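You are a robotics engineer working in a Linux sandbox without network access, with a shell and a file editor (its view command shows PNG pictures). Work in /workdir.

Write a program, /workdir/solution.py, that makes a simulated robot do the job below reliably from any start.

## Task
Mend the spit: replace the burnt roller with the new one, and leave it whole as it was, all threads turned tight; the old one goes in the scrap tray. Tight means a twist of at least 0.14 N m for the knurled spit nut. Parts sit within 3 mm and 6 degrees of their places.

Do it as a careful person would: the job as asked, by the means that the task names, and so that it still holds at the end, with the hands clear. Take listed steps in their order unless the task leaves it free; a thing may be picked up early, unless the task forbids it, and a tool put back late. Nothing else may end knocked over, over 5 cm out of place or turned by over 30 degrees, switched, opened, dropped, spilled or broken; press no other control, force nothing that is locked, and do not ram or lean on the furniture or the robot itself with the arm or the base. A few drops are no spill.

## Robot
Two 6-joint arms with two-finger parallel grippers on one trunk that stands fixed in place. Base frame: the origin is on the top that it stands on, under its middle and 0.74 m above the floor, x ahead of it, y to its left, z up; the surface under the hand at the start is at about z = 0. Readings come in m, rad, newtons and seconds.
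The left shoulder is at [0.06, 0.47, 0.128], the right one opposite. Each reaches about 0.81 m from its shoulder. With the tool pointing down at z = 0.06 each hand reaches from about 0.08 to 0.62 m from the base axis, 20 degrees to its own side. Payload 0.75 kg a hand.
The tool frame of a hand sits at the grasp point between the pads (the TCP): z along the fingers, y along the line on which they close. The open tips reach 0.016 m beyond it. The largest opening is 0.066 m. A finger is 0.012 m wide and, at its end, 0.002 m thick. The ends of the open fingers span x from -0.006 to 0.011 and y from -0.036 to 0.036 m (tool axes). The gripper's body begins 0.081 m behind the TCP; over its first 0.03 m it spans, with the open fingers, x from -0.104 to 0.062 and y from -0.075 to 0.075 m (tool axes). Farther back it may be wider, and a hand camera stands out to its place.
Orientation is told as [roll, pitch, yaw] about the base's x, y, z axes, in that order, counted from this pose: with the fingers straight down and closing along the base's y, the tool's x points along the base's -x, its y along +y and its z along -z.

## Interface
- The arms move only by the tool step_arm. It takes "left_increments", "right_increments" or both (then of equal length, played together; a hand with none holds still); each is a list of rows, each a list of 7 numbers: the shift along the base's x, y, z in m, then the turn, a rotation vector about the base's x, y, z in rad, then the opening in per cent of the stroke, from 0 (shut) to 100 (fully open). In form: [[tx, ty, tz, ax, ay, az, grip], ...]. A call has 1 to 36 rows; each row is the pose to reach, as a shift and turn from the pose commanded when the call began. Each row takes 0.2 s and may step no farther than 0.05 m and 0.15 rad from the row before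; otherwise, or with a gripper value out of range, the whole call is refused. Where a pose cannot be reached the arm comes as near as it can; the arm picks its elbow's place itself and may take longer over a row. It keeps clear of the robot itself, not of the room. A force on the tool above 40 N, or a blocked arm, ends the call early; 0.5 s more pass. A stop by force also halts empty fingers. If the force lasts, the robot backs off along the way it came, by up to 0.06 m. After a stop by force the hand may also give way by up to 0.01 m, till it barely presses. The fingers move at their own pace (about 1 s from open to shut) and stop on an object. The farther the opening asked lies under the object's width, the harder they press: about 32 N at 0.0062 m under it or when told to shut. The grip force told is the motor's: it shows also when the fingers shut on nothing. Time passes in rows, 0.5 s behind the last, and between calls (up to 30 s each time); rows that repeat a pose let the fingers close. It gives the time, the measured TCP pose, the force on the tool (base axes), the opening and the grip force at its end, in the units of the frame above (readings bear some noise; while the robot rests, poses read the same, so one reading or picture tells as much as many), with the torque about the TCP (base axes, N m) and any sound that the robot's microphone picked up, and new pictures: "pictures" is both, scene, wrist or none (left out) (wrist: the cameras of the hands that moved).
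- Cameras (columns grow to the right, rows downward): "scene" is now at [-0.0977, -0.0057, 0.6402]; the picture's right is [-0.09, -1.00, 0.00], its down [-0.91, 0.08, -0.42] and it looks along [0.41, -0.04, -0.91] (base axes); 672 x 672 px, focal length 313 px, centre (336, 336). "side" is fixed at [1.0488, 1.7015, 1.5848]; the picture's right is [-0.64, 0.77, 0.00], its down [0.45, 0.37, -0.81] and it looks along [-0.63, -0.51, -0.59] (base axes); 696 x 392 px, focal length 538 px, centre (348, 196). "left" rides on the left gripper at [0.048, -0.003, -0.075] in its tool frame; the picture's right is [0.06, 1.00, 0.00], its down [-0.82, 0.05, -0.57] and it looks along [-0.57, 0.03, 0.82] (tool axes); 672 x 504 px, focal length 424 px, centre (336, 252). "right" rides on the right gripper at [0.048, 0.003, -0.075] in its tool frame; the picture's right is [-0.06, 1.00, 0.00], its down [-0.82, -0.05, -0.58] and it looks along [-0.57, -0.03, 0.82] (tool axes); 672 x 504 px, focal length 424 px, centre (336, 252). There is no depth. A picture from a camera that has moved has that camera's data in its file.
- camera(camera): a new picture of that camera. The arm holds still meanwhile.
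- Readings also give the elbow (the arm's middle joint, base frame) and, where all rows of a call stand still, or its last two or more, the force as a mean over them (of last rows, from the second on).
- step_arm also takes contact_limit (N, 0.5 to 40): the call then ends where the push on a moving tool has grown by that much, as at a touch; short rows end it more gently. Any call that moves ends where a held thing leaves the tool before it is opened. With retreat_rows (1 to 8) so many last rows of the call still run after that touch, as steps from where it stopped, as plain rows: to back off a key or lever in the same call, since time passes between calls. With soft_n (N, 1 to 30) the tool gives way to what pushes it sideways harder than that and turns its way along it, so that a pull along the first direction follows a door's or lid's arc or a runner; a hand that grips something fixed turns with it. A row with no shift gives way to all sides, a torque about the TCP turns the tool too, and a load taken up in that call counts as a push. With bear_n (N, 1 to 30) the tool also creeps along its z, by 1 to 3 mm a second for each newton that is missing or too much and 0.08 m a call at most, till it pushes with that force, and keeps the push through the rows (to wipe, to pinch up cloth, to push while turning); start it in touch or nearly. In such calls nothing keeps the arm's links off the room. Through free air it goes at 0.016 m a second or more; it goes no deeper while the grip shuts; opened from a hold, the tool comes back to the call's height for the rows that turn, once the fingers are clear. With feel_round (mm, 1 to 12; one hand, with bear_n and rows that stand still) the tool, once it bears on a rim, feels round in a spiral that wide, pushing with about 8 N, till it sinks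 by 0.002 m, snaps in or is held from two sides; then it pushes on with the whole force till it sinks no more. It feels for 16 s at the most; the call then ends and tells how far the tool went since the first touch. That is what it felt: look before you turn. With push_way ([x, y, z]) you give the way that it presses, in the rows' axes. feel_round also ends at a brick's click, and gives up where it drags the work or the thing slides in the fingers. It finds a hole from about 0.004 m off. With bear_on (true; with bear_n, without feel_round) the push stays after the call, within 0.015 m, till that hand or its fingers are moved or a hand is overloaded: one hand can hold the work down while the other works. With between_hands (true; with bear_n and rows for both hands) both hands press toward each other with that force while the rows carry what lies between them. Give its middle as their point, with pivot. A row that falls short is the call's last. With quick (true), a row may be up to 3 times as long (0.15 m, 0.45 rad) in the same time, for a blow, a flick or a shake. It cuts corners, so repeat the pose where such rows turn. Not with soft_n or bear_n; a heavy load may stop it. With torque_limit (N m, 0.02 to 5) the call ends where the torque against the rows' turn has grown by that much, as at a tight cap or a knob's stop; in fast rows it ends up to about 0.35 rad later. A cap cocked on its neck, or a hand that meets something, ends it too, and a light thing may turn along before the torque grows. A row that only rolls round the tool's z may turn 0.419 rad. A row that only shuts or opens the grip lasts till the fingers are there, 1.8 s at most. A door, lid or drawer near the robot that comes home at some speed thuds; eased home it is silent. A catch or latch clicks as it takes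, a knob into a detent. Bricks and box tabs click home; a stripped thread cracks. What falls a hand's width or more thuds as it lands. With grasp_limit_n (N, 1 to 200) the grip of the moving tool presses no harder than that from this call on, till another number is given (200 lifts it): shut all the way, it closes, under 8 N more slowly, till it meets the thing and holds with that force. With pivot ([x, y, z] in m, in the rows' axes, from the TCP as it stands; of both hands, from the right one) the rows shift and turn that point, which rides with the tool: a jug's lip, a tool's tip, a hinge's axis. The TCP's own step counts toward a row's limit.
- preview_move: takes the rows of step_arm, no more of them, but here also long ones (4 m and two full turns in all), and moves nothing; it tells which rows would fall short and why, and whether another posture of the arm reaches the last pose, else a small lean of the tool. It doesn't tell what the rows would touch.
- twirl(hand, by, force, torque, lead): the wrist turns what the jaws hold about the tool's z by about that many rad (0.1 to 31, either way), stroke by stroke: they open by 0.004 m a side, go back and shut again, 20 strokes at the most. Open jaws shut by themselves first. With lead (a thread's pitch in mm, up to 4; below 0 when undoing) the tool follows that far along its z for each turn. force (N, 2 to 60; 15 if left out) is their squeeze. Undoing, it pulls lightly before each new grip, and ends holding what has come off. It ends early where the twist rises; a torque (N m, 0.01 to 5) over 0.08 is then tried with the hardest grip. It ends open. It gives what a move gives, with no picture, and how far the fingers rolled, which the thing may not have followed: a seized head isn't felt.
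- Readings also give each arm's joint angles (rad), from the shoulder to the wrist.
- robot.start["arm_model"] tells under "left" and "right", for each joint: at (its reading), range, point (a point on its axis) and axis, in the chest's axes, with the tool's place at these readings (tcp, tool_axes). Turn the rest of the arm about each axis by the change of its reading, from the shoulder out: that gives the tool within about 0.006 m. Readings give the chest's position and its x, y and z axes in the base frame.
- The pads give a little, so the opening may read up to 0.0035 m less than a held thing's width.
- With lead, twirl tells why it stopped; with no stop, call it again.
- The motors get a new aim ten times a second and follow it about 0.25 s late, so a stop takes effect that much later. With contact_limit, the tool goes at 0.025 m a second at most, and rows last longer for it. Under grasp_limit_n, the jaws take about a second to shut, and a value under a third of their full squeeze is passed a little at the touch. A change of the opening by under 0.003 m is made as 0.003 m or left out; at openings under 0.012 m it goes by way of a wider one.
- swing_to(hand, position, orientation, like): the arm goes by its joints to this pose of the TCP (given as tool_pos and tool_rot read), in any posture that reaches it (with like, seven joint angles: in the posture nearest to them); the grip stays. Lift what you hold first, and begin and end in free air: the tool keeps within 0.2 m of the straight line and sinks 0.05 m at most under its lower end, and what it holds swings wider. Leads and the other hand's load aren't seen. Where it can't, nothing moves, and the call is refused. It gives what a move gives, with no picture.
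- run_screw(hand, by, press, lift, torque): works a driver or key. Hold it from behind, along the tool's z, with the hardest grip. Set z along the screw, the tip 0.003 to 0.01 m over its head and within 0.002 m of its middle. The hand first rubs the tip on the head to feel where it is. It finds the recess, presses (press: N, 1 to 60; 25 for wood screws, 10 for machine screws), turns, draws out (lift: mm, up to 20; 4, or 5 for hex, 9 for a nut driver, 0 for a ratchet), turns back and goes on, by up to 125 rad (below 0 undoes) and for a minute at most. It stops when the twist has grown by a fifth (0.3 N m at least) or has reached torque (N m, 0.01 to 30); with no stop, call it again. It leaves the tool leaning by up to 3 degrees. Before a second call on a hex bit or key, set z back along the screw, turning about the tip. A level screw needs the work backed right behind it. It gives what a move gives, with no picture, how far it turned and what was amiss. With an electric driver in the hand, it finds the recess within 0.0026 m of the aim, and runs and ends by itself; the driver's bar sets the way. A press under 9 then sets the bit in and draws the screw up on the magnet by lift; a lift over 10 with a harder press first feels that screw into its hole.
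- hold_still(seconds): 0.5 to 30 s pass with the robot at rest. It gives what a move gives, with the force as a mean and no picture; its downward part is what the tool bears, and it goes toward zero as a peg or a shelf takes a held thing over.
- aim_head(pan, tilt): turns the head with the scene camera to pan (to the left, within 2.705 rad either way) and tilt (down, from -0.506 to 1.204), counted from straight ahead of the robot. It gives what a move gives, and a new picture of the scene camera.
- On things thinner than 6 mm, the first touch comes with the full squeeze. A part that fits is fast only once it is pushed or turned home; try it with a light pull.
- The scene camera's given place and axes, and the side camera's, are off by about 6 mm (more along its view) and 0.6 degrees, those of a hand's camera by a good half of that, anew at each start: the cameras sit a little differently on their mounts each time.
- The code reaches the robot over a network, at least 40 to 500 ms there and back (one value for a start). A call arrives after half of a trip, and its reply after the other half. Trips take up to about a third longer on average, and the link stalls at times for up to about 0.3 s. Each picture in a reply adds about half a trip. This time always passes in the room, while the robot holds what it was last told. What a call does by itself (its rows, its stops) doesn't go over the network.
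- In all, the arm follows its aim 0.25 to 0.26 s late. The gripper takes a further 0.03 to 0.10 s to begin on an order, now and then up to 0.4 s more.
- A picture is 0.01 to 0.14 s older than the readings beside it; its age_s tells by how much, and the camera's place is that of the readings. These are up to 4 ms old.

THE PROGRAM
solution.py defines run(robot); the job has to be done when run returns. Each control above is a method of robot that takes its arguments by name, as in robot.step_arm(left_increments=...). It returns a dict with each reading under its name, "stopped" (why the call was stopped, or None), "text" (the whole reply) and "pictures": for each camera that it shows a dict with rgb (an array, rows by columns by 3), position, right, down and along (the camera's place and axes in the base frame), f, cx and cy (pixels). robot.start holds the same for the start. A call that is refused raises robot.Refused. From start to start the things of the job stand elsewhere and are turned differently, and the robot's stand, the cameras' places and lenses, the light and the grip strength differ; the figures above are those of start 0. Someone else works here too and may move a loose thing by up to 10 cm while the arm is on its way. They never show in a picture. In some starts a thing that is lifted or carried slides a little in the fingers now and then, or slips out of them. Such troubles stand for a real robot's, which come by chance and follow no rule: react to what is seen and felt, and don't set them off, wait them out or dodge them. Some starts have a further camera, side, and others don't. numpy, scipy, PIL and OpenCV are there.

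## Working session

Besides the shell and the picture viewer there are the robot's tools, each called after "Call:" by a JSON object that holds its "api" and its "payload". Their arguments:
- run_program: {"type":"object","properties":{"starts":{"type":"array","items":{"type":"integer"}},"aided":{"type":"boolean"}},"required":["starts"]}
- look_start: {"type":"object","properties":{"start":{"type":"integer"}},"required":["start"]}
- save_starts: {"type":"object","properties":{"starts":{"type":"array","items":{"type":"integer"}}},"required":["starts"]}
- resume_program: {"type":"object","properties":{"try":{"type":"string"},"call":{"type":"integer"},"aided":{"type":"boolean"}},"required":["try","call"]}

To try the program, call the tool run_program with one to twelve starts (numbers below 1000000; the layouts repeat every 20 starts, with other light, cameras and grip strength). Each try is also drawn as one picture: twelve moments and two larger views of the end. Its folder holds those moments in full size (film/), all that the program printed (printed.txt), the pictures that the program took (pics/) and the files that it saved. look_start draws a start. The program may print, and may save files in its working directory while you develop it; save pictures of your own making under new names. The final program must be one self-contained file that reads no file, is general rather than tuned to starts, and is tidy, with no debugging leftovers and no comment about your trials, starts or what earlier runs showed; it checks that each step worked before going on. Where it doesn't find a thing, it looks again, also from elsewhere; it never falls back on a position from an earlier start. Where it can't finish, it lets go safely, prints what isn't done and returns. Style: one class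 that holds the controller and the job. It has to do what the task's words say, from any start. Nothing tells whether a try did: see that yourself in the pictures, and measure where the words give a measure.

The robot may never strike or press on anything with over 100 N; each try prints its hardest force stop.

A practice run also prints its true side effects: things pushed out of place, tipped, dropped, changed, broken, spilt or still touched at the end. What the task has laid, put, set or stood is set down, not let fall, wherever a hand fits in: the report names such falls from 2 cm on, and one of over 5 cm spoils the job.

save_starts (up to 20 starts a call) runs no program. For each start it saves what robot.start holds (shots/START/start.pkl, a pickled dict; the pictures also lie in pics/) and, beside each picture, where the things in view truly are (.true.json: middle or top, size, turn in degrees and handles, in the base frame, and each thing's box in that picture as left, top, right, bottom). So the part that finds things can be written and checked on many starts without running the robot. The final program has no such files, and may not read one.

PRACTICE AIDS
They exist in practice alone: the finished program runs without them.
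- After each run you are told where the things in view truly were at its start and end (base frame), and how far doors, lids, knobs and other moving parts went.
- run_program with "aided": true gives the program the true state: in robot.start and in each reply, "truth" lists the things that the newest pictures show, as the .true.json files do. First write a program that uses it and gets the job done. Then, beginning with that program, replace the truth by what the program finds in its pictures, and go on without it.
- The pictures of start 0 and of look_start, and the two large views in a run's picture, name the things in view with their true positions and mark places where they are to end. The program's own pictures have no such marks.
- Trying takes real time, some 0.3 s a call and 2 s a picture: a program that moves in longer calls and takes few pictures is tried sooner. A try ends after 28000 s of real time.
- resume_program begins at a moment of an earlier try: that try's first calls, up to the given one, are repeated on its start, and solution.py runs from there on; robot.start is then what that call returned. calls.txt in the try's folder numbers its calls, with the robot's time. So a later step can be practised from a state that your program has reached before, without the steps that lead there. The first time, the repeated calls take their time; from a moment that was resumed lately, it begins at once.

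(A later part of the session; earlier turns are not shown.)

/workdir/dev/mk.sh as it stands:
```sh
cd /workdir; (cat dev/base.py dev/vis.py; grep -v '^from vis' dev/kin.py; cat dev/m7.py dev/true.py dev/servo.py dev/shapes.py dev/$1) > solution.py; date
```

```bash
cd /workdir; ls; ls src dev; wc -l src/*.py; cat src/a_geo.py src/b_vis.py
```

```text
__pycache__
dev
mk.sh
pics
runs
shots
solution.py
src
start0
v
dev:
base.py
cal100.pkl
cal110.pkl
col.pkl
ds.py
e1.py
e10.py
e11.py
e12.py
e13.py
e14.py
e15.py
e2.py
e3.py
e4.py
e5.py
e6.py
e7.py
e8.py
e9.py
f5.pkl
kin.py
lg.py
m7.py
mk.sh
mock.py
mos.py
ov.py
rec.py
s1.py
servo.py
shapes.py
t1.py
t10.py
t11.py
t12.py
t13.py
t14.py
t15.py
t2.py
t3.py
t4.py
t5.py
t6.py
t7.py
t8.py
t9.py
tail.py
true.py
u1.py
u10.py
u2.py
u3.py
u4.py
u5.py
u6.py
u7.py
u8.py
u9.py
vis.py

src:
a_geo.py
b_vis.py
b_wfind.py
b_xplan.py
c_arm.py
d_job.py
  125 src/a_geo.py
  242 src/b_vis.py
  198 src/b_wfind.py
  118 src/b_xplan.py
  151 src/c_arm.py
  469 src/d_job.py
 1303 total
"""Mend the cone spit: swap its burnt roller for the new one and put it together again."""
from types import SimpleNamespace as Record

import cv2
import numpy as np
from scipy import ndimage
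from scipy.optimize import least_squares
from scipy.spatial.transform import Rotation

UP = np.array([0.0, 0.0, 1.0])
TOOL_DOWN = np.diag([-1.0, 1.0, -1.0])
STROKE = 0.066
PAD = np.array([0.0035, 0.0, 0.009])  # middle of the pads in tool axes
FRICTION = np.array([3.0, 16.0, 10.5, 3.6, 5.4, 2.7]) * 1e-3  # rad by which each joint trails its aim
JOINT_RANGE = np.array([[-1.325, -1.0, 0.62, -1.3, -1.7, -2.95], [1.05, 1.15, 2.7, 1.3, 2.14, 2.95]])  # as of the left arm


# ---------------------------------------------------------------- geometry

def turn(vector):
    return cv2.Rodrigues(np.asarray(vector, float))[0]


def turn_of(matrix):
    return Rotation.from_matrix(matrix).as_rotvec()


def about_y(angle):
    c, s = np.cos(angle), np.sin(angle)
    return np.array([[c, 0, s], [0, 1, 0], [-s, 0, c]])


def about_z(angle):
    c, s = np.cos(angle), np.sin(angle)
    return np.array([[c, -s, 0], [s, c, 0], [0, 0, 1]])


def wrap(angle, period=2 * np.pi):
    return (angle + period / 2) % period - period / 2


def norm(vector):
    return np.linalg.norm(vector, axis=-1)


def unit(vector):
    return vector / np.maximum(norm(vector)[..., None], 1e-12)


def bearing(vector):
    return np.arctan2(vector[1], vector[0])


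def flat(point):
    return np.array([point[0], point[1], 0.0])


def swing(way, goal):
    """The shortest turn that brings one direction onto another."""
    across = np.cross(way, goal)
    return turn(unit(across) * np.arctan2(norm(across), way @ goal))


def attitude(yaw, lean=0.0):
    """Tool axes with the fingers down, leaning towards yaw and closing level, across it."""
    return about_z(yaw) @ about_y(-lean) @ TOOL_DOWN


def forward(arm, q):
    """Tool place and axes at the joint angles q."""
    waist = about_z(q[0])
    fore = waist @ about_y(q[1] + q[2])
    axes = fore @ about_z(q[3]) @ about_y(q[4]) @ about_z(q[5])
    upper = waist @ about_y(q[1] + arm.kink)
    return arm.shoulder + arm.upper * upper[:, 2] + arm.fore * fore[:, 2] + arm.hand * axes[:, 2], axes


def inverse(arm, place, axes, near=np.zeros(6)):
    """Joint angles for a tool pose, with the wrist's posture nearest to near."""
    wrist = place - arm.hand * axes[:, 2] - arm.shoulder
    span = min(norm(wrist), arm.upper + arm.fore - 1e-9)
    slope = np.arctan2(np.hypot(wrist[0], wrist[1]), wrist[2])
    upper = slope - np.arccos(np.clip((span**2 + arm.upper**2 - arm.fore**2) / (2 * span * arm.upper), -1, 1))
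    fore = slope + np.arccos(np.clip((span**2 + arm.fore**2 - arm.upper**2) / (2 * span * arm.fore), -1, 1))
    waist = bearing(wrist)
    rest = (about_z(waist) @ about_y(fore)).T @ axes
    twist = near[3] + wrap(bearing(rest[:, 2]) - near[3], np.pi)
    rest = about_z(-twist) @ rest
    roll = near[5] + wrap(np.arctan2(rest[1, 0], rest[1, 1]) - near[5])
    return np.array([waist, upper - arm.kink, fore - upper + arm.kink, twist, np.arctan2(rest[0, 2], rest[2, 2]), roll])


def sag(arm, q):
    """Steady part of the difference between the joints' aim and their angles."""
    lever = arm.fore * np.sin(q[1] + q[2]) + arm.upper * np.sin(q[1] + arm.kink)
    return arm.bias + [0, -0.045 * lever, -0.003, 0, 0, 0]


def within_reach(arm, q, margin=0.0):
    reading = (q - arm.offset) * [arm.side, 1, 1, 1, 1, 1]
    spare = np.minimum(reading - JOINT_RANGE[0], JOINT_RANGE[1] - reading) / [1, 1, 3, 1, 1, 1]
    return spare.min() > margin and abs(reading[4]) > 0.3


def make_arm(start, name):
    model, chest = start["arm_model"][name], np.array(start["chest position"])
    point, at = np.array(model["point"]), model["at"]
    upper = point[3] - point[1]
    along = upper @ np.cross(model["axis"][1], UP)
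    arm = Record(name=name, side=1 if name == "left" else -1, shoulder=point[1] + chest, upper=norm(upper),
                 fore=norm(point[5] - point[3]), hand=norm(model["tcp"] - point[5]),
                 kink=np.arctan2(along, upper[2]) - at[1], bias=np.zeros(6), offset=np.zeros(6), mount=np.zeros(6),
                 grip=100.0, held=None, way_out=None)
    place, axes = tool_reading(start, name)
    picture = start["pictures"][name]
    eye_axes = Rotation.from_matrix(np.array([picture["right"], picture["down"], picture["along"]]).T).as_matrix()
    arm.eye, arm.eye_axes, arm.aim = (picture["position"] - place) @ axes, axes.T @ eye_axes, (place, axes)
    arm.focal, arm.centre, arm.size = picture["f"], np.array([picture["cx"], picture["cy"]]) - 0.5, picture["rgb"].shape[:2]
    return arm


def tool_reading(reply, name):
    return np.array(reply[name + "_tool_pos"]), Rotation.from_euler("xyz", reply[name + "_tool_rot"]).as_matrix() @ TOOL_DOWN


# ---------------------------------------------------------------- shapes

def shape_of(cones=(), rims=(), lines=(), screens=()):
    """Cones are (low z, high z, low radius, high radius), rims (radius, z); screens only hide edges."""
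    return Record(cones=list(cones), rims=list(rims), lines=[np.array(line) for line in lines], screens=list(screens))


def part_of(colour, cones, rims, seat, tips, width):
    """A part's shape from its foot up, its foot's height on the spit, and how high and wide the fingertips take it."""
    return Record(colour=colour, shape=shape_of(cones, rims), height=cones[-1][1], radius=cones[0][2], seat=seat,
                  tips=tips, width=width)


def roller(colour, low, high, seat):
    return part_of(colour, [(0, 0.032, low, high)], [(low, 0), (high, 0.032), (0.0045, 0.032)], seat, 0.014, low + high)


PARTS = {
    "large roller": roller("orange", 0.0278, 0.0238, 0.093),
    "burnt roller": roller("dark", 0.0238, 0.0200, 0.125),
    "new roller": roller("orange", 0.0238, 0.0200, 0.125),
    "small roller": roller("orange", 0.0200, 0.0160, 0.157),
    "disc": part_of("steel", [(0, 0.008, 0.017, 0.017)], [(0.017, 0), (0.017, 0.008), (0.0055, 0.008)], 0.189, 0.0012, 0.033),
    "nut": part_of("brass", [(0.003, 0.014, 0.0137, 0.0137)], [(0.0137, 0.003), (0.0137, 0.014), (0.0042, 0.014)],
                   0.1977, 0.003, 0.0265),
    "cap": part_of("dark", [(0, 0.017, 0.009, 0.009), (0.017, 0.023, 0.009, 0.004)], [(0.009, 0), (0.004, 0.023)],
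                   0.213, 0.004, 0.017),
}
AS_FOUND = ["large roller", "burnt roller", "small roller", "disc", "nut", "cap"]
MENDED = ["large roller", "new roller", "small roller", "disc", "nut", "cap"]
PIN_TIP = 0.226


def spit_shape(stack, lift=0.0, stand=False):
    """The spindle with the named parts on it, the last one raised by lift, from the foot of the stand."""
    cones, rims, top = [(0.090, 0.093, 0.03, 0.03)], [(0.03, 0.093), (0.0278, 0.093)], 0.093
    for name in stack:
        part = PARTS[name]
        foot = part.seat + lift * (name == stack[-1])
        cones += [(low + foot, high + foot, *radii) for low, high, *radii in part.shape.cones]
        rims += [(radius, z + foot) for radius, z in part.shape.rims if radius > 0.0056 and (z > 0 or name == "disc")]
        top = foot + part.height
    if top < 0.2:
        cones.append((top, 0.21, 0.004, 0.004))
    if "cap" in stack:
        rims.append((0.004, top))
    else:
        cones.append((max(top, 0.212), 0.2245, 0.0025, 0.0025))
    corners = np.array([(1, 1, 0), (-1, 1, 0), (-1, -1, 0), (1, -1, 0)]) * 0.068 + 0.014 * UP
    lines = [(0.95 * a + 0.05 * b, 0.05 * a + 0.95 * b) for a, b in zip(corners, np.roll(corners, 1, 0))]
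    return shape_of(cones, rims, lines if stand else (), [(0.014, 0.06, 0.024, 0.021)])


def ring(radius, z, count):
    angle = (np.arange(count) + 0.5) * 2 * np.pi / count
    return np.stack([radius * np.cos(angle), radius * np.sin(angle), np.full(count, z)], 1)


def finger_points(points, width, side):
    return (np.array(points) + [0, width / 2, 0]) * [1, side, 1]


def finger_shape(width):
    edges = [[(0.0075, 0, 0.0162), (-0.001, 0, 0.0165)], [(-0.0035, 0.0006, 0.0113), (-0.020, 0.0051, -0.030)],
             [(0.0083, 0.0048, 0.0126), (0.0135, 0.0188, -0.0164)]]
    return shape_of(lines=[finger_points(edge, width, side) for side in (1, -1) for edge in edges])


def screened(points, eye, cones):
    """Which of the points a cone hides from the eye."""
    sight = eye - points
    rise = np.where(np.abs(sight[:, 2]) < 1e-9, 1e-9, sight[:, 2])
    hidden = np.zeros(len(points), bool)
    for low, high, low_radius, high_radius in cones:
        ends = (np.array([[low + 1e-4], [high - 1e-4]]) - points[:, 2]) / rise
        first, last = np.maximum(ends.min(0), 0), np.minimum(ends.max(0), 1)
        taper = (high_radius - low_radius) / (high - low)
        radius, growth = low_radius - 2e-4 + taper * (points[:, 2] - low), taper * rise
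        a = (sight[:, :2] ** 2).sum(1) - growth**2
        b = (points[:, :2] * sight[:, :2]).sum(1) - radius * growth
        c = (points[:, :2] ** 2).sum(1) - radius**2
        nearest = np.clip(-b / np.where(np.abs(a) < 1e-12, 1e-12, a), first, last)
        hidden |= (first < last) & (np.min([a * t * t + 2 * b * t + c for t in (first, last, nearest)], 0) < 0)
    return hidden


def outline(shape, eye, spacing):
    """Points and directions of the edges that an eye sees, spacing rad apart, in the shape's own axes."""
    points, ways, lines = [], [], list(shape.lines)
    for radius, z in shape.rims:
        count = int(np.clip(2 * np.pi * radius / norm(eye - z * UP) / spacing, 10, 90))
        points.append(ring(radius, z, count))
        ways.append(np.cross(UP, ring(1, 0, count)))
    for low, high, low_radius, high_radius in shape.cones:
        share = (low_radius + (high_radius - low_radius) * (eye[2] - low) / (high - low)) / max(norm(eye[:2]), 1e-9)
        for side in (1, -1) if abs(share) < 1 else ():
            out = about_z(bearing(eye) + side * np.arccos(share))[:, 0]
            lines.append((low_radius * out + low * UP, high_radius * out + high * UP))
    for a, b in lines:
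        count = int(np.clip(norm(np.cross(b - a, unit(eye - a))) / norm(eye - a) / spacing, 1, 36))
        points.append(a + (np.arange(count)[:, None] + 0.5) / count * (b - a))
        ways.append(np.tile(unit(b - a), (count, 1)))
    points, ways = np.concatenate(points), np.concatenate(ways)
    seen = ~screened(points, eye, shape.cones + shape.screens)
    return points[seen], ways[seen]


# ---------------------------------------------------------------- pictures

def view_from(arm, place, axes):
    """The hand's camera at a tool pose, as yet without a picture."""
    return Record(eye=place + axes @ (arm.eye + arm.mount[:3]), axes=axes @ turn(arm.mount[3:]) @ arm.eye_axes,
                  focal=arm.focal, centre=arm.centre, size=arm.size)


def make_view(arm, picture):
    colours = cv2.GaussianBlur(picture["rgb"].astype(np.float32), (0, 0), 0.8)
    tints = np.log(colours + 8) @ np.float32([[1 / 3, 1, 0], [1 / 3, -1, 1], [1 / 3, 0, -1]])
    view = Record(arm=arm, q=arm.q, lab=cv2.cvtColor(colours / 255, cv2.COLOR_RGB2Lab), tints=tints,
                  free=past_hand(arm))
    view.rgb = picture["rgb"]  # dev
    return place_view(view)


def place_view(view):
    """Put the view's camera where the arm's present calibration has it."""
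    vars(view).update(vars(view_from(view.arm, *forward(view.arm, view.q + view.arm.offset))))
    return view


def project(view, points):
    local = (points - view.eye) @ view.axes
    return view.centre + view.focal * local[..., :2] / np.maximum(local[..., 2:], 1e-3)


def rays(view, pixels):
    pixels = np.asarray(pixels, float)
    return unit(np.concatenate([(pixels - view.centre) / view.focal, np.ones_like(pixels[..., :1])], -1) @ view.axes.T)


def sample(image, pixels):
    pixels = pixels.astype(np.float32)
    return cv2.remap(image, pixels[..., 0], pixels[..., 1], cv2.INTER_LINEAR, borderMode=cv2.BORDER_REPLICATE)


def silhouette(view, shape, origin, axes):
    """Mask of the pixels that a shape's cones cover."""
    mask = np.zeros(view.size, np.uint8)
    for low, high, low_radius, high_radius in shape.cones + shape.screens:
        points = np.concatenate([ring(low_radius, low, 24), ring(high_radius, high, 24)]) @ axes.T + origin
        cv2.fillConvexPoly(mask, cv2.convexHull(np.clip(project(view, points), -5000, 5000).astype(np.int32)), 1)
    return mask


def past_hand(arm, held=None):
    """Mask of the pixels that the hand's own fingers, and a thing held in them, leave free."""
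    view = view_from(arm, np.zeros(3), np.eye(3))
    free = np.pad(np.ones(np.subtract(arm.size, 8), np.uint8), 4)
    corners = [(0.0095, -0.001, 0.017), (-0.002, -0.001, 0.017), (-0.036, 0.008, -0.065), (-0.03, 0.3, -0.06),
               (0.0185, 0.3, -0.032), (0.0175, 0.026, -0.032)]
    for side in (1, -1):
        cv2.fillPoly(free, [project(view, finger_points(corners, arm.width, side)).astype(np.int32)], 0)
    if held:
        free[cv2.dilate(silhouette(view, PARTS[held.name].shape, held.origin, held.axes), np.ones((11, 11))) > 0] = 0
    return free


def edges_in(view, shape, origin, axes, gap=5.0):
    """A shape's visible edge points, their pixels and the edges' normals there."""
    points, ways = outline(shape, (view.eye - origin) @ axes, gap / view.focal)
    places = points @ axes.T + origin
    pixels = project(view, places)
    along = unit(project(view, places + 1e-4 * ways @ axes.T) - pixels)
    return points, pixels, along[:, ::-1] * [1, -1]


def is_free(view, pixels):
    return sample(view.free, pixels[None] if pixels.ndim == 2 else pixels).reshape(pixels.shape[:-1]) > 0


def contrast(view, pixels, normals):
    return norm(sample(view.lab, pixels + 0.75 * normals) - sample(view.lab, pixels - 0.75 * normals)) / 1.5


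def nearest_edges(view, pixels, normals, window):
    """Distance along each normal to the likeliest edge within the window, and its contrast."""
    shifts = np.arange(-window, window + 0.1, 0.5)
    strength = contrast(view, pixels[:, None] + shifts[:, None] * normals[:, None], normals[:, None])
    inner = strength[:, 1:-1]
    peak = (inner >= strength[:, :-2]) & (inner > strength[:, 2:])
    score = peak * inner / (inner + 4) * np.exp(-0.5 * (shifts[1:-1] / (0.7 * window)) ** 2)
    rows, best = np.arange(len(pixels)), score.argmax(1) + 1
    before, at, after = (strength[rows, best + step] for step in (-1, 0, 1))
    fine = np.clip(0.5 * (before - after) / np.minimum(before - 2 * at + after, -1e-6), -0.5, 0.5)
    return shifts[best] + 0.5 * fine, at * (score.max(1) > 0)


def best_shift(view, shape, origin, axes, reach):
    """The shape's origin, moved across the line of sight to where its edges show best."""
    _, pixels, normals = edges_in(view, shape, origin, axes, 7)
    steps = np.arange(-reach, reach + 1, 2.0)
    shifts = np.stack(np.meshgrid(steps, steps), -1).reshape(-1, 1, 2)
    strength = contrast(view, pixels + shifts, normals)
    score = (strength / (strength + 4) * is_free(view, pixels + shifts)).mean(1)
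    best = shifts[cv2.GaussianBlur(score.reshape(len(steps), -1), (0, 0), 0.7).argmax(), 0]
    middle = pixels.mean(0)
    distance = norm(origin + axes @ (UP * max([cone[1] for cone in shape.cones], default=0) / 2) - view.eye)
    return origin + (rays(view, middle + best) - rays(view, middle)) * distance


def fit_shape(view, shape, origin, axes, slack, pivot=np.zeros(3), windows=(6, 4, 3, 2, 2), expected=None):
    """Draw a shape onto the picture's edges.

    slack tells how far its pivot may shift along, and it may turn about, the base's axes from the expected pose.
    The score is the share of its visible edge points that the picture bears out.
    """
    home, home_axes = expected or (origin, axes)
    stiffness = 4 / np.square(slack)
    for window in windows:
        points, pixels, normals = edges_in(view, shape, origin, axes)
        free = is_free(view, pixels)
        if free.sum() < 12:
            return Record(origin=origin, axes=axes, score=0.0, seen=0.0, points=points[:0], good=free[:0])
        points, pixels, normals = points[free], pixels[free], normals[free]
        shift, strength = nearest_edges(view, pixels, normals, window)
        targets = pixels + shift[:, None] * normals
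        for _ in range(4):
            places, centre = points @ axes.T + origin, origin + axes @ pivot
            local = (places - view.eye) @ view.axes
            miss = ((targets - project(view, places)) * normals).sum(1)
            depth = -(normals * local[:, :2]).sum(1, keepdims=True) / local[:, 2:]
            pull = view.focal / local[:, 2:] * np.hstack([normals, depth]) @ view.axes.T
            slopes = np.hstack([pull, np.cross(places - centre, pull)])
            weights = strength**2 / (strength**2 + 4) / (1 + (miss / (0.3 * window)) ** 2) ** 2
            back = np.concatenate([home + home_axes @ pivot - centre, turn_of(home_axes @ axes.T)])
            step = np.linalg.solve(slopes.T * weights @ slopes + np.diag(stiffness),
                                   slopes.T @ (weights * miss) + stiffness * back)
            axes = turn(step[3:]) @ axes
            origin = centre + step[:3] - axes @ pivot
    good = (np.abs(miss) < 1.0) & (strength > 1.5)
    return Record(origin=origin, axes=axes, score=good.mean(), seen=free.mean(), points=points, good=good,
                  targets=targets, normals=normals, weights=weights)
```

```bash
cd /workdir; cat src/b_wfind.py src/b_xplan.py
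```

```text
# ---------------------------------------------------------------- finding things

COLOURS = {  # ranges of brightness, redness and yellowness, as logarithms over those of the table's wood
    "wood": [(-0.35, 0.45), (-0.07, 0.07), (-0.11, 0.2)],
    "white": [(-0.1, 1.0), (-0.22, -0.06), (-0.32, -0.11)],
    "blue": [(-1.6, 0.15), (-1.0, -0.14), (-1.0, -0.2)],
    "red": [(-2.2, 0.2), (0.33, 2.0), (-0.4, 0.9)],
    "orange": [(-1.25, 0.1), (0.07, 0.32), (0.16, 1.15)],
    "brass": [(-2.0, 0.3), (-0.05, 0.4), (1.0, 3.0)],
    "dark": [(-4.0, -1.1), (-0.3, 0.45), (-0.5, 1.0)],
    "steel": [(-1.1, 1.0), (-0.25, -0.04), (-0.35, -0.08)],
}
CELL = 0.005
GRID = np.stack(np.meshgrid(np.arange(-0.1, 0.65, CELL), np.arange(-0.62, 0.62, CELL), [0.0], indexing="ij"), -1)[:, :, 0]


def read_off(view, image, points):
    """An image's values where the points show, and whether they show."""
    pixels = project(view, points)
    return sample(image, pixels), is_free(view, pixels) & ((points - view.eye) @ view.axes[:, 2] > 0.03)


def wood_tint(views):
    near = (np.abs(GRID[..., 0] - 0.2) < 0.15) & (np.abs(GRID[..., 1]) < 0.35)
    tints = np.concatenate([tint[seen & near] for tint, seen in (read_off(view, view.tints, GRID) for view in views)])
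    tints = tints[(tints[:, 0] > np.percentile(tints[:, 0], 80) - 0.45) & (tints[:, 1] < 0.4)]
    return np.median(tints[np.abs(tints[:, 2] - np.percentile(tints[:, 2], 80)) < 0.1], 0)


def coloured(view, colour):
    return (cv2.inRange(view.tints, *(np.transpose(COLOURS[colour]) + view.arm.wood)) & view.free).astype(np.float32)


def colour_votes(views, colour, height):
    """For each cell of the grid at a height: in how many views it has the colour, and in how many it shows."""
    readings = [read_off(view, coloured(view, colour), GRID + height * UP) for view in views]
    return sum(share * seen for share, seen in readings), sum(seen * 1.0 for _, seen in readings)


def disc_mean(image, radius):
    kernel = cv2.getStructuringElement(cv2.MORPH_ELLIPSE, (2 * round(radius / CELL) + 1,) * 2)
    return cv2.filter2D(image.astype(np.float32), -1, kernel / kernel.sum())


def peaks(image, spacing, least, count):
    """Places on the grid where an image is highest, the best first."""
    image, places = image.copy(), []
    while len(places) < count and image.max() > least:
        places.append(GRID.reshape(-1, 3)[image.argmax()])
        image[norm(GRID - places[-1]) < spacing] = least
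    return places


def merit(fit):
    return fit.score * min(1.0, fit.seen / 0.6)


def fit_whole_spit(view, stack, origin, axes, reach):
    shape = spit_shape(stack, stand=True)
    return fit_shape(view, shape, best_shift(view, shape, origin, axes, reach), axes, [0.02] * 3 + [0.06, 0.06, 0.15],
                     0.1 * UP, (9, 6, 4, 3, 2, 2))


def find_spit(views, stack):
    """The stand's place and turn, from its blue plate under the orange roller."""
    fits = []
    for view in views:
        plate, shown = colour_votes([view], "blue", 0.014)
        roller_side = GRID + 0.026 * unit((view.eye - GRID) * [1, 1, 0]) + 0.109 * UP
        orange = read_off(view, coloured(view, "orange"), roller_side)[0]
        for place in peaks(disc_mean(plate, 0.065) * (0.2 + disc_mean(orange, 0.012)), 0.05, 0.12, 2):
            fits += [fit_whole_spit(view, stack, place, about_z(yaw), 24) for yaw in np.arange(6) * np.pi / 12]
    best = max(fits, key=merit, default=None)
    if best and merit(best) > 0.7:
        return flat(best.origin), about_z(bearing(best.axes[:, 0]))


def fit_spindle(view, stack, origin, axes, lift=0.0):
    """The spindle, which is loose in its stand and may lean a little."""
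    shape = spit_shape(stack, lift)
    return fit_shape(view, shape, best_shift(view, shape, origin, axes, 20), axes, [0.004, 0.004, 0.001, 0.04, 0.04, 0.001],
                     0.04 * UP, (8, 6, 4, 3, 2, 2), (origin, axes))


def fit_held(arm, view):
    """The held part in tool axes. It may have slid or swung between the pads."""
    own, held, part = Record(**{**vars(view), **vars(view_from(arm, np.zeros(3), np.eye(3)))}), arm.held, PARTS[arm.held.name]
    pivot = (PAD - held.origin) @ held.axes
    starts = (held.origin, best_shift(own, part.shape, held.origin, held.axes, 30))
    return max((fit_shape(own, part.shape, start, held.axes, [0.003, 0.0005, 0.003, 0.02, 0.1, 0.02], pivot,
                          (8, 6, 4, 3, 2, 2), (held.origin, held.axes)) for start in starts), key=lambda fit: fit.score)


def fit_fingers(arm, views):
    """Match the open fingers' edges, which stay dark while the background changes."""
    light = np.max([view.lab[..., :1] for view in views], 0)
    view = view_from(arm, np.zeros(3), np.eye(3))
    view.lab = np.clip(light / np.percentile(light, 70), 0.35, 0.75) * np.float32([100, 0, 0])
    view.free, shape, home = np.ones(arm.size, np.uint8), finger_shape(STROKE), (np.zeros(3), np.eye(3))
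    return fit_shape(view, shape, best_shift(view, shape, *home, 36), np.eye(3), [0.004] * 3 + [0.01] * 3, arm.eye,
                     (30, 20, 12, 6, 3, 2), home)


def edge_misses(view, fit, origin, axes):
    miss = ((fit.targets - project(view, fit.points @ axes.T + origin)) * fit.normals).sum(1)
    return miss * np.sqrt(fit.weights * 25 / len(miss))


def calibrate(arms, views, stack, origin, axes):
    """Find the arms' joint offsets and camera mounts, and the stand's pose, that agree with all views."""
    fingers = [fit_fingers(arm, [view for view in views if view.arm is arm]) for arm in arms]
    spread = np.tile([0.04] * 6 + [0.003] * 3 + [0.006] * 3, 2)

    def misses(values):
        terms = [values[3:] / spread]
        for arm, fit, own in zip(arms, fingers, values[3:].reshape(2, 12)):
            arm.offset, arm.mount = own[:6].copy(), own[6:].copy()
            terms.append(edge_misses(view_from(arm, np.zeros(3), np.eye(3)), fit, np.zeros(3), np.eye(3)))
        return np.concatenate(terms + [edge_misses(place_view(view), fit, flat(values), about_z(values[2]))
                                       for view, fit in matches])

    values = np.concatenate([origin[:2], [bearing(axes[:, 0])]] + [np.r_[arm.offset, arm.mount] for arm in arms])
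    for reach in (90, 10):
        fits = [fit_whole_spit(place_view(view), stack, flat(values), about_z(values[2]), reach) for view in views]
        matches = [(view, fit) for view, fit in zip(views, fits) if merit(fit) > 0.62]
        values = least_squares(misses, values, loss="soft_l1").x
        misses(values)
    for view in views:
        place_view(view)
    sure = [view.arm for view, fit in matches if norm(edge_misses(view, fit, flat(values), about_z(values[2]))) < 5]
    print("calibrate", len(matches), len(sure), [round(f.score, 2) for f in fingers], values[:3], *[np.degrees(a.offset).round(1) for a in arms])  # dev
    if not all(fit.score > 0.7 and sum(other is arm for other in sure) >= 3 for arm, fit in zip(arms, fingers)):
        raise RuntimeError("the views of the spit don't agree")
    return flat(values), about_z(values[2])


def balls_at(points, radius):
    return np.column_stack([points, np.broadcast_to(radius, len(points))])


def find_tray(views):
    """The middle of the red tray's floor, and balls that fill the tray."""
    red, shown = colour_votes(views, "red", 0.03)
    fit = disc_mean(np.clip((4 * red - 2 * shown) / np.maximum(shown, 1), -2, 1), 0.065)
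    print("   tray", fit.max())  # dev
    for peak in peaks(fit, 0, 0.55, 1):
        middle = GRID[(fit > fit.max() - 0.08) & (norm(GRID - peak) < 0.04)].mean(0)
        cells = ((red > 0.7 * shown) & (norm(GRID - middle) < 0.095))[::2, ::2]
        return Record(floor=middle + 0.004 * UP, balls=balls_at(GRID[::2, ::2][cells] + 0.029 * UP, 0.007))


def map_table(views):
    """How much bare wood there is round each cell, and balls for the leaflet and the head's pole."""
    (wood, shown), (white, _) = (colour_votes(views, colour, 0.0) for colour in ("wood", "white"))
    bare = ndimage.binary_closing((wood > 0.45 * shown) & (wood > 1.5))
    leaflet = ndimage.binary_opening(ndimage.binary_closing((white > 0.4 * shown) & (wood < 0.5), iterations=4), iterations=4)
    rim = GRID[::3, ::3][leaflet[::3, ::3] & ~ndimage.binary_erosion(leaflet[::3, ::3])]
    pole = [(-0.2 * max(z - 0.1, 0), 0, z, 0.055 if z < 0.1 else 0.025) for z in np.arange(0.02, 0.6, 0.03)]
    walls = [balls_at(rim + z * UP, 0.008) for z in np.arange(0.01, 0.27, 0.05)]
    return ndimage.distance_transform_edt(bare) * CELL, np.concatenate([pole] + walls)


def resting_poses(part, middle):
    """Poses in which a part may be with its middle above a place: standing, or leaning on something."""
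    tilts = [np.zeros(3)] + [0.35 * about_z(yaw)[:, 0] for yaw in np.arange(8) * np.pi / 4]
    return [(middle - turn(tilt)[:, 2] * part.height / 2, turn(tilt)) for tilt in tilts]


def fit_part(view, part, origin, axes, reach, doubt=1.0):
    """A loose part; doubt tells how unsure its height and its lean are."""
    slack = [0.02, 0.02, 0.001 + 0.005 * doubt, 0.12 * doubt, 0.12 * doubt, 0.001]
    return fit_shape(view, part.shape, best_shift(view, part.shape, origin, axes, reach), axes, slack,
                     UP * part.height / 2, (8, 6, 4, 3, 2, 2), (origin, axes))


def colour_share(view, part, fit):
    inside = (silhouette(view, part.shape, fit.origin, fit.axes) & view.free) > 0
    return coloured(view, part.colour)[inside].mean() if inside.any() else 0.0


def find_part(views, part, taken):
    """The pose of a part that lies loose, away from the places that other things take."""
    fits, level = [], part.height / 2 + 0.004
    open_top = np.all([norm(GRID - flat(place)) > radius for place, radius in taken], 0)
    for view in views:
        share = disc_mean(colour_votes([view], part.colour, level)[0], part.radius)
        blob = share - disc_mean(share, 2.5 * part.radius)
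        for place in peaks(blob * open_top, 0.04, 0.15, 3):
            fit = max((fit_part(view, part, *pose, 12) for pose in resting_poses(part, place + level * UP)), key=merit)
            fit.view = view  # dev
            if merit(fit) > 0.6 and colour_share(view, part, fit) > 0.3:
                fits.append(fit)
    for fit in fits: print("   cand", fit.origin, fit.axes[:2, 2].round(2), round(merit(fit), 2), round(colour_share(fit.view, part, fit), 2))  # dev
    best = max(fits, default=None,
               key=lambda fit: merit(fit) + 0.1 * sum(norm(other.origin - fit.origin) < 0.025 for other in fits))
    return best and Record(origin=best.origin, axes=best.axes, doubt=1.0)


# ---------------------------------------------------------------- planning

HAND = np.array([[(-0.008, -0.037, -0.015), (0.012, 0.037, 0.016)],  # boxes round the fingers and the body, in tool axes
                 [(-0.03, -0.065, -0.081), (0.02, 0.065, -0.015)],
                 [(-0.104, -0.075, -0.2), (0.068, 0.075, -0.07)]])
TRAVEL_HEIGHT = 0.31
LEANS = np.radians([0, 3, 6, 9, 12, 15, 18, 22])


def room(arm, q, balls):
    """How near the hand, its load and the forearm come to any of the balls (middle and radius)."""
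    place, axes = forward(arm, q)
    local = (balls[:, :3] - place) @ axes
    gaps = [norm(local - np.clip(local, *box)) for box in HAND]
    if arm.held:
        part = PARTS[arm.held.name]
        gaps.append(norm(local - arm.held.origin - arm.held.axes[:, 2] * part.height / 2) - part.radius - 0.002)
    from_wrist = balls[:, :3] - place + arm.hand * axes[:, 2]
    back = -(about_z(q[0]) @ about_y(q[1] + q[2]))[:, 2]
    gaps.append(norm(from_wrist - np.clip(from_wrist @ back, 0, arm.fore)[:, None] * back) - 0.04)
    body_low = place[2] + (HAND[2] * axes[2]).min(0).sum()
    return min((np.min(gaps, 0) - balls[:, 3]).min(), body_low)


def hold_on(name, lean):
    """Where a part sits in tool axes when the tool leans against the part's own axis."""
    axes = attitude(0, lean).T
    height = PARTS[name].tips + 0.007 * abs(np.cos(lean)) + 0.006 * abs(np.sin(lean))
    return Record(name=name, origin=PAD - height * axes[:, 2], axes=axes)


def best_pose(arm, hold, origin, axes, away, balls, margin=0.0):
    """The roomiest way to have the hand at a part: joint angles there and away from there, or None."""
    options = []
    for yaw in np.arange(24) * np.pi / 12:
        tool = axes @ about_z(yaw) @ hold.axes.T
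        place = origin - tool @ hold.origin
        at, off = inverse(arm, place, tool), inverse(arm, place + away(tool), tool)
        if within_reach(arm, at, margin) and within_reach(arm, off, margin):
            gap = min(room(arm, at, balls), room(arm, off, balls))
            cost = -40 * min(gap, 0.025) + 0.1 * at[5] ** 2 + at[3] ** 2 + max(0.0, 1 - off[2])
            options += [Record(arm=arm, hold=hold, tool=tool, at=at, off=off, cost=cost)] * int(gap > 0.002)
    return min(options, key=lambda option: option.cost, default=None)


def raised(arm, q):
    """Joint angles with an untwisted forearm that have the tool at travelling height, about above where q has it."""
    place, axes = forward(arm, q)
    if q[4] < 0:
        high = inverse(arm, flat(place) + TRAVEL_HEIGHT * UP, axes, q)
        return np.array([*high[:3], 0, min(high[4], -0.35), 0])
    if place[2] > TRAVEL_HEIGHT - 0.04:
        return q
    out = np.clip(norm(flat(place - arm.shoulder)), 0.22, 0.46) * about_z(q[0])[:, 0]
    return inverse(arm, flat(arm.shoulder) + out + TRAVEL_HEIGHT * UP, attitude(q[0] - q[5]), q)


def sweep(arm, q, goal):
    """Joint path from q to goal on which the tool's height changes evenly."""
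    (here, _), (there, _) = forward(arm, q), forward(arm, goal)
    change = np.abs(goal - q)
    count = int(max(norm(there - here) / 0.035, change[:5].max() / 0.11, (change[5] + change[0]) / 0.33)) + 1
    path = []
    for share in np.arange(1, count + 1) / count:
        angles = q + share * (goal - q)
        place, axes = forward(arm, angles)
        low = here[2] + share * (there[2] - here[2]) - place[2]
        path.append(inverse(arm, place + low * UP, axes, angles) if low > 0.002 and min(q[4], goal[4]) > 0.4 else angles)
    return path


def straight(arm, q, place, axes, step):
    """Joint path on which the tool goes in a line from the angles q to a pose."""
    here, here_axes = forward(arm, q)
    change = turn_of(axes @ here_axes.T)
    count = int(max(norm(place - here) / step, norm(change) / 0.1)) + 1
    path = [q]
    for share in np.arange(1, count + 1) / count:
        path.append(inverse(arm, here + share * (place - here), turn(share * change) @ here_axes, path[-1]))
    return path[1:]


def overviews(arm, centre, stack_height):
    """Four different postures from which the hand's camera sees a place, and what stands there, past the fingers."""
    chance, free, pool = np.random.default_rng(0), past_hand(arm), []
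    marks = centre + np.concatenate([ring(0.085, 0.01, 12), np.linspace(0, stack_height, 8)[:, None] * UP])
    for _ in range(1500):
        eye = centre + chance.uniform([-0.3, -0.35, 0.36], [0.35, 0.35, 0.46])
        sight = unit(centre + 0.4 * stack_height * UP - eye)
        axes = turn(sight * chance.uniform(-0.9, 0.9)) @ attitude(bearing(sight), np.arccos(-sight[2]) - chance.uniform(0.3, 0.55))
        place = eye - axes @ arm.eye
        q = inverse(arm, place, axes)
        if within_reach(arm, q) and min(q[4] - 0.6, q[1] + 0.5, q[2] - 0.8, place[2] - 0.315, eye[0] - 0.08) > 0:
            view = Record(**vars(view_from(arm, place, axes)), free=free)
            pool += [q] * int(-0.95 < sight[2] < -0.65 and is_free(view, project(view, marks)).mean() > 0.8)
    chosen = [arm.q]
    for _ in range(min(4, len(pool))):
        chosen.append(max(pool, key=lambda q: norm((q - chosen) * [1.5, 1, 1, 1, 1, 0.35]).min()))
    return sorted(chosen[1:], key=lambda q: arm.side * q[5])


def vantage(arm, q, marks, balls):
    """Joint angles near q, with the wrist alone turned, from which most marks show past the hand."""
    free, gap = cv2.erode(past_hand(arm, arm.held), np.ones((17, 17))), min(room(arm, q, balls), 0.03)

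    def worth(angles):
        view = Record(**vars(view_from(arm, *forward(arm, angles))), free=free)
        return is_free(view, project(view, marks)).mean() - 0.5 * norm(angles - q)

    steps = np.linspace(-0.3, 0.3, 9)
    options = sorted((q + [0, 0, 0, twist, pitch, 0] for twist in steps for pitch in steps), key=worth, reverse=True)
    return next((angles for angles in options if within_reach(arm, angles) and room(arm, angles, balls) > gap - 0.004), q)


def rim_marks(rims, origin, axes):
    return np.concatenate([ring(radius, z, 8) for radius, z in rims]) @ axes.T + origin
```

```bash
cd /workdir; cat src/c_arm.py; cat dev/tail.py; cat mk.sh
```

```text
class SpitMender:
    """Controller for the two arms, and the job that they do.

    A step that doesn't work raises RuntimeError; the hands then back off and the job goes on from what is seen.
    """

    ROLL = 2.9  # rad that the wrist rolls either way
    PITCH = 0.00125 / (2 * np.pi)  # m that the nut rises for each rad
    THREAD = 6.0 * 2 * np.pi  # rad from tight to free

    def __init__(self, robot):
        self.robot = robot
        self.arms = [make_arm(robot.start, name) for name in ("left", "right")]
        self.stack = list(AS_FOUND)  # parts on the spindle, from below
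        self.loose = {"new roller": None}  # parts on the table and their poses, None where unknown
        self.last_seen = {}
        self.spindle = self.tray = self.bare = None
        self.fixtures = np.zeros((1, 4))
        self.undone = 0.0  # rad by which the nut is unscrewed
        self.tight, self.scrapped, self.spit_in_doubt = True, False, False
        self.take_readings(robot.start)

    # ------------------------------------------------------------ moving the arms

    def take_readings(self, reply):
        self.heard = "".join(line for line in reply["text"].splitlines() if line.startswith("heard"))
        for arm in self.arms:
            angles = np.delete(reply[arm.name + "_joint angles"], 2) * [-arm.side, 1, 1, -arm.side, 1, -arm.side]
            exact = inverse(arm, *tool_reading(reply, arm.name), angles)
            arm.q = exact if np.abs(exact - angles).max() < 0.01 else angles
            arm.width = reply[arm.name + "_gripper_width"]
            if arm.held and arm.width < arm.held.width - 0.008:
                self.lose(arm)

    def lose(self, arm):
        name, arm.held = arm.held.name, None
        self.loose[name], self.last_seen[name] = None, flat(self.pose(arm)[0])
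        raise RuntimeError(f"the {name} has left the fingers")

    def anchor(self, arm):
        """Name the starting pose as the aim, so that the aim is known from here on."""
        start = self.robot.start
        self.take_readings(self.robot.swing_to(hand=arm.name, position=start[arm.name + "_tool_pos"],
                                               orientation=start[arm.name + "_tool_rot"],
                                               like=start[arm.name + "_joint angles"]))

    def joints(self, arm):
        return arm.q + arm.offset

    def pose(self, arm):
        return forward(arm, self.joints(arm))

    def place_of(self, arm, point):
        place, axes = self.pose(arm)
        return place + axes @ point

    def other(self, arm):
        return self.arms[arm is self.arms[0]]

    def send(self, arm, aims, grips=None, **options):
        """Play rows that aim at the given tool poses, in the frame of the readings."""
        place, axes = arm.aim
        grips = grips or [arm.grip] * len(aims)
        rows, last = [], np.zeros(3)
        for (aim, aim_axes), grip in zip(aims, grips):
            change = turn_of(aim_axes @ axes.T)
            last = min((change + 2 * np.pi * laps * unit(change) for laps in (-1, 0, 1)), key=lambda way: norm(way - last))
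            rows.append([*(aim - place).tolist(), *last.tolist(), float(grip)])
        reply = self.robot.step_arm(**{arm.name + "_increments": rows}, **options)
        cut_short = reply["stopped"] or "commanded pose" in reply["text"]
        arm.grip, arm.aim = grips[-1], tool_reading(reply, arm.name) if cut_short else aims[-1]
        self.take_readings(reply)
        if cut_short and "torque grew" not in reply["text"]:
            raise RuntimeError(f"the {arm.name} arm was stopped: {reply['stopped']}")
        return reply

    def follow(self, arm, path, free=True, look=False):
        """Take the true joint angles along a path, aiming ahead by what friction and weight hold back."""
        q, before, way, aims = arm.q, arm.q, np.zeros(6), []
        for angles in path:
            goal = angles - arm.offset
            moved = np.abs(goal - q) > 6e-4
            way, q = np.where(moved, np.sign(goal - q), way), np.where(moved, goal, q)
            aims.append(forward(arm, goal + sag(arm, goal) + FRICTION * way))
        aims += aims[-1:] * look
        for first in range(0, len(aims), 36):
            pictures = "wrist" if look and first + 36 >= len(aims) else "none"
            reply = self.send(arm, aims[first:first + 36], quick=True, pictures=pictures)
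        if free:
            sure = way * (arm.q - before) > 0.004
            arm.bias = np.clip(arm.bias + 0.35 * sure * np.clip(goal - arm.q, -0.01, 0.01), -0.03, 0.03)
        return self.view(arm, reply) if look else None

    def travel(self, arm, goal, look=False):
        """Go through free air, by way of the travelling height where something is in the way."""
        here, balls = self.joints(arm), self.obstacles(arm)
        need = min(0.035, room(arm, here, balls), room(arm, goal, balls)) - 0.004
        ways = [[], [raised(arm, here)], [raised(arm, goal)], [raised(arm, here), raised(arm, goal)]]
        for stops in ways if here[4] * goal[4] > 0 else ways[-1:]:
            path = [here]
            for stop in stops + [goal]:
                path += sweep(arm, path[-1], stop)
            if min(room(arm, q, balls) for q in path) > need:
                break
        return self.follow(arm, path[1:], look=look)

    def go_home(self, arm):
        home = np.array([0.3, 0.47 * arm.side, 0.35])
        if arm.way_out is None and norm(self.pose(arm)[0] - home) > 0.05:
            self.travel(arm, inverse(arm, home, attitude(0)))

    def bring(self, arm, point, goal, tool, step=0.015, **options):
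        """Take a point that rides with the tool in a line to a goal; tells by how much it is off."""
        self.follow(arm, straight(arm, self.joints(arm), goal - tool @ point, tool, step), **options)
        return self.place_of(arm, point) - goal

    def settle(self, arm, point, goal, tool, across=0.0008, along=0.002):
        """Correct what is left after a move: with the whole arm, or finely with the wrist alone."""
        for _ in range(4):
            place, axes = self.pose(arm)
            miss, wrist = place + axes @ point - goal, place - arm.hand * axes[:, 2]
            print("      miss", miss * 1e3)  # dev
            if abs(miss[2]) > along or norm(miss[:2]) > 0.003:
                self.bring(arm, point, goal, tool)
            elif norm(miss[:2]) > across:
                axes = swing(unit(goal + miss - wrist), unit(goal + miss[2] * UP - wrist)) @ axes
                self.follow(arm, [inverse(arm, wrist + arm.hand * axes[:, 2], axes, self.joints(arm))], free=False)
            else:
                break

    def set_grip(self, arm, opening, force=200):
        """Open or shut the fingers while the arm neither pushes nor pulls."""
        rest = forward(arm, arm.q + sag(arm, arm.q))
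        self.send(arm, [rest] * 4, [arm.grip] + [opening] * 3, quick=True, grasp_limit_n=force)

    def roll(self, arm, angle, step, **options):
        """Roll the wrist alone to an angle, starting gently."""
        (place, axes), change = arm.aim, angle - arm.q[5]
        turns = np.cumsum(np.minimum(0.1 * np.arange(1, 36), step))
        turns = np.append(turns[turns < abs(change)], abs(change))[:36] * np.sign(change)
        return self.send(arm, [(place, axes @ about_z(part)) for part in turns], **options)

    def withdraw(self, arm):
        """Leave the way the hand came, with the fingers open unless they carry a part."""
        if not arm.held and arm.grip < 100:
            self.set_grip(arm, 100)
        if arm.way_out is not None:
            self.bring(arm, np.zeros(3), arm.way_out, self.pose(arm)[1], free=False)
            arm.way_out = None


# ================= dev =================
import pickle, traceback, time, builtins, os
np.set_printoptions(precision=2, suppress=True, linewidth=220, legacy='1.25')
MAX_SETBACKS=4
CLOCK=[0,0]
def print(*a,**k):
    if os.environ.get('OFFLINE'): return builtins.print(f'[{CLOCK[0]}]',*a,**k)
    with open('dbg.txt','a') as f: builtins.print(f'[{CLOCK[0]} {CLOCK[1]:.0f}]',*a,file=f)
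    if a and a[0] in('Setback:',) or str(a[0]).startswith('Not done'): builtins.print(f'[{CLOCK[0]}]',*a)
class Recorder:
    def __init__(s, robot):
        s.robot=robot; s.start=robot.start; s.Refused=robot.Refused; s.n=0; s.keep('start',{},robot.start)
    def keep(s,name,k,r):
        r=dict(r); r['pictures']={c:{**p,'rgb':cv2.imencode('.png',p['rgb'])[1]} for c,p in (r.get('pictures') or {}).items() if c in('left','right')}
        with open('log.pkl','ab') as f: pickle.dump((name,k,r),f)
    def __getattr__(s,name):
        def call(**k):
            r=getattr(s.robot,name)(**k); s.keep(name,k,r); s.n+=1; CLOCK[:]=s.n,r.get('time_s',0)
            if r.get('stopped') or 'reach' in r['text'] or 'heard' in r['text'] or 'short' in r['text']:
                print('   !!',[l[:200] for l in r['text'].split('\n') if not l.startswith(('time_s','left_','right_','chest','head ','left joints','right joints'))])
            return r
        return call
def run(robot):
    m=SpitMender(Recorder(robot))
    try: m.work()
    except Exception:
        print(traceback.format_exc()); builtins.print(traceback.format_exc()[-300:])
    print('END',m.stack,m.tight,m.scrapped)
#!/bin/sh
cd /workdir && cat src/*.py dev/tail.py > solution.py && python -m py_compile solution.py
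```

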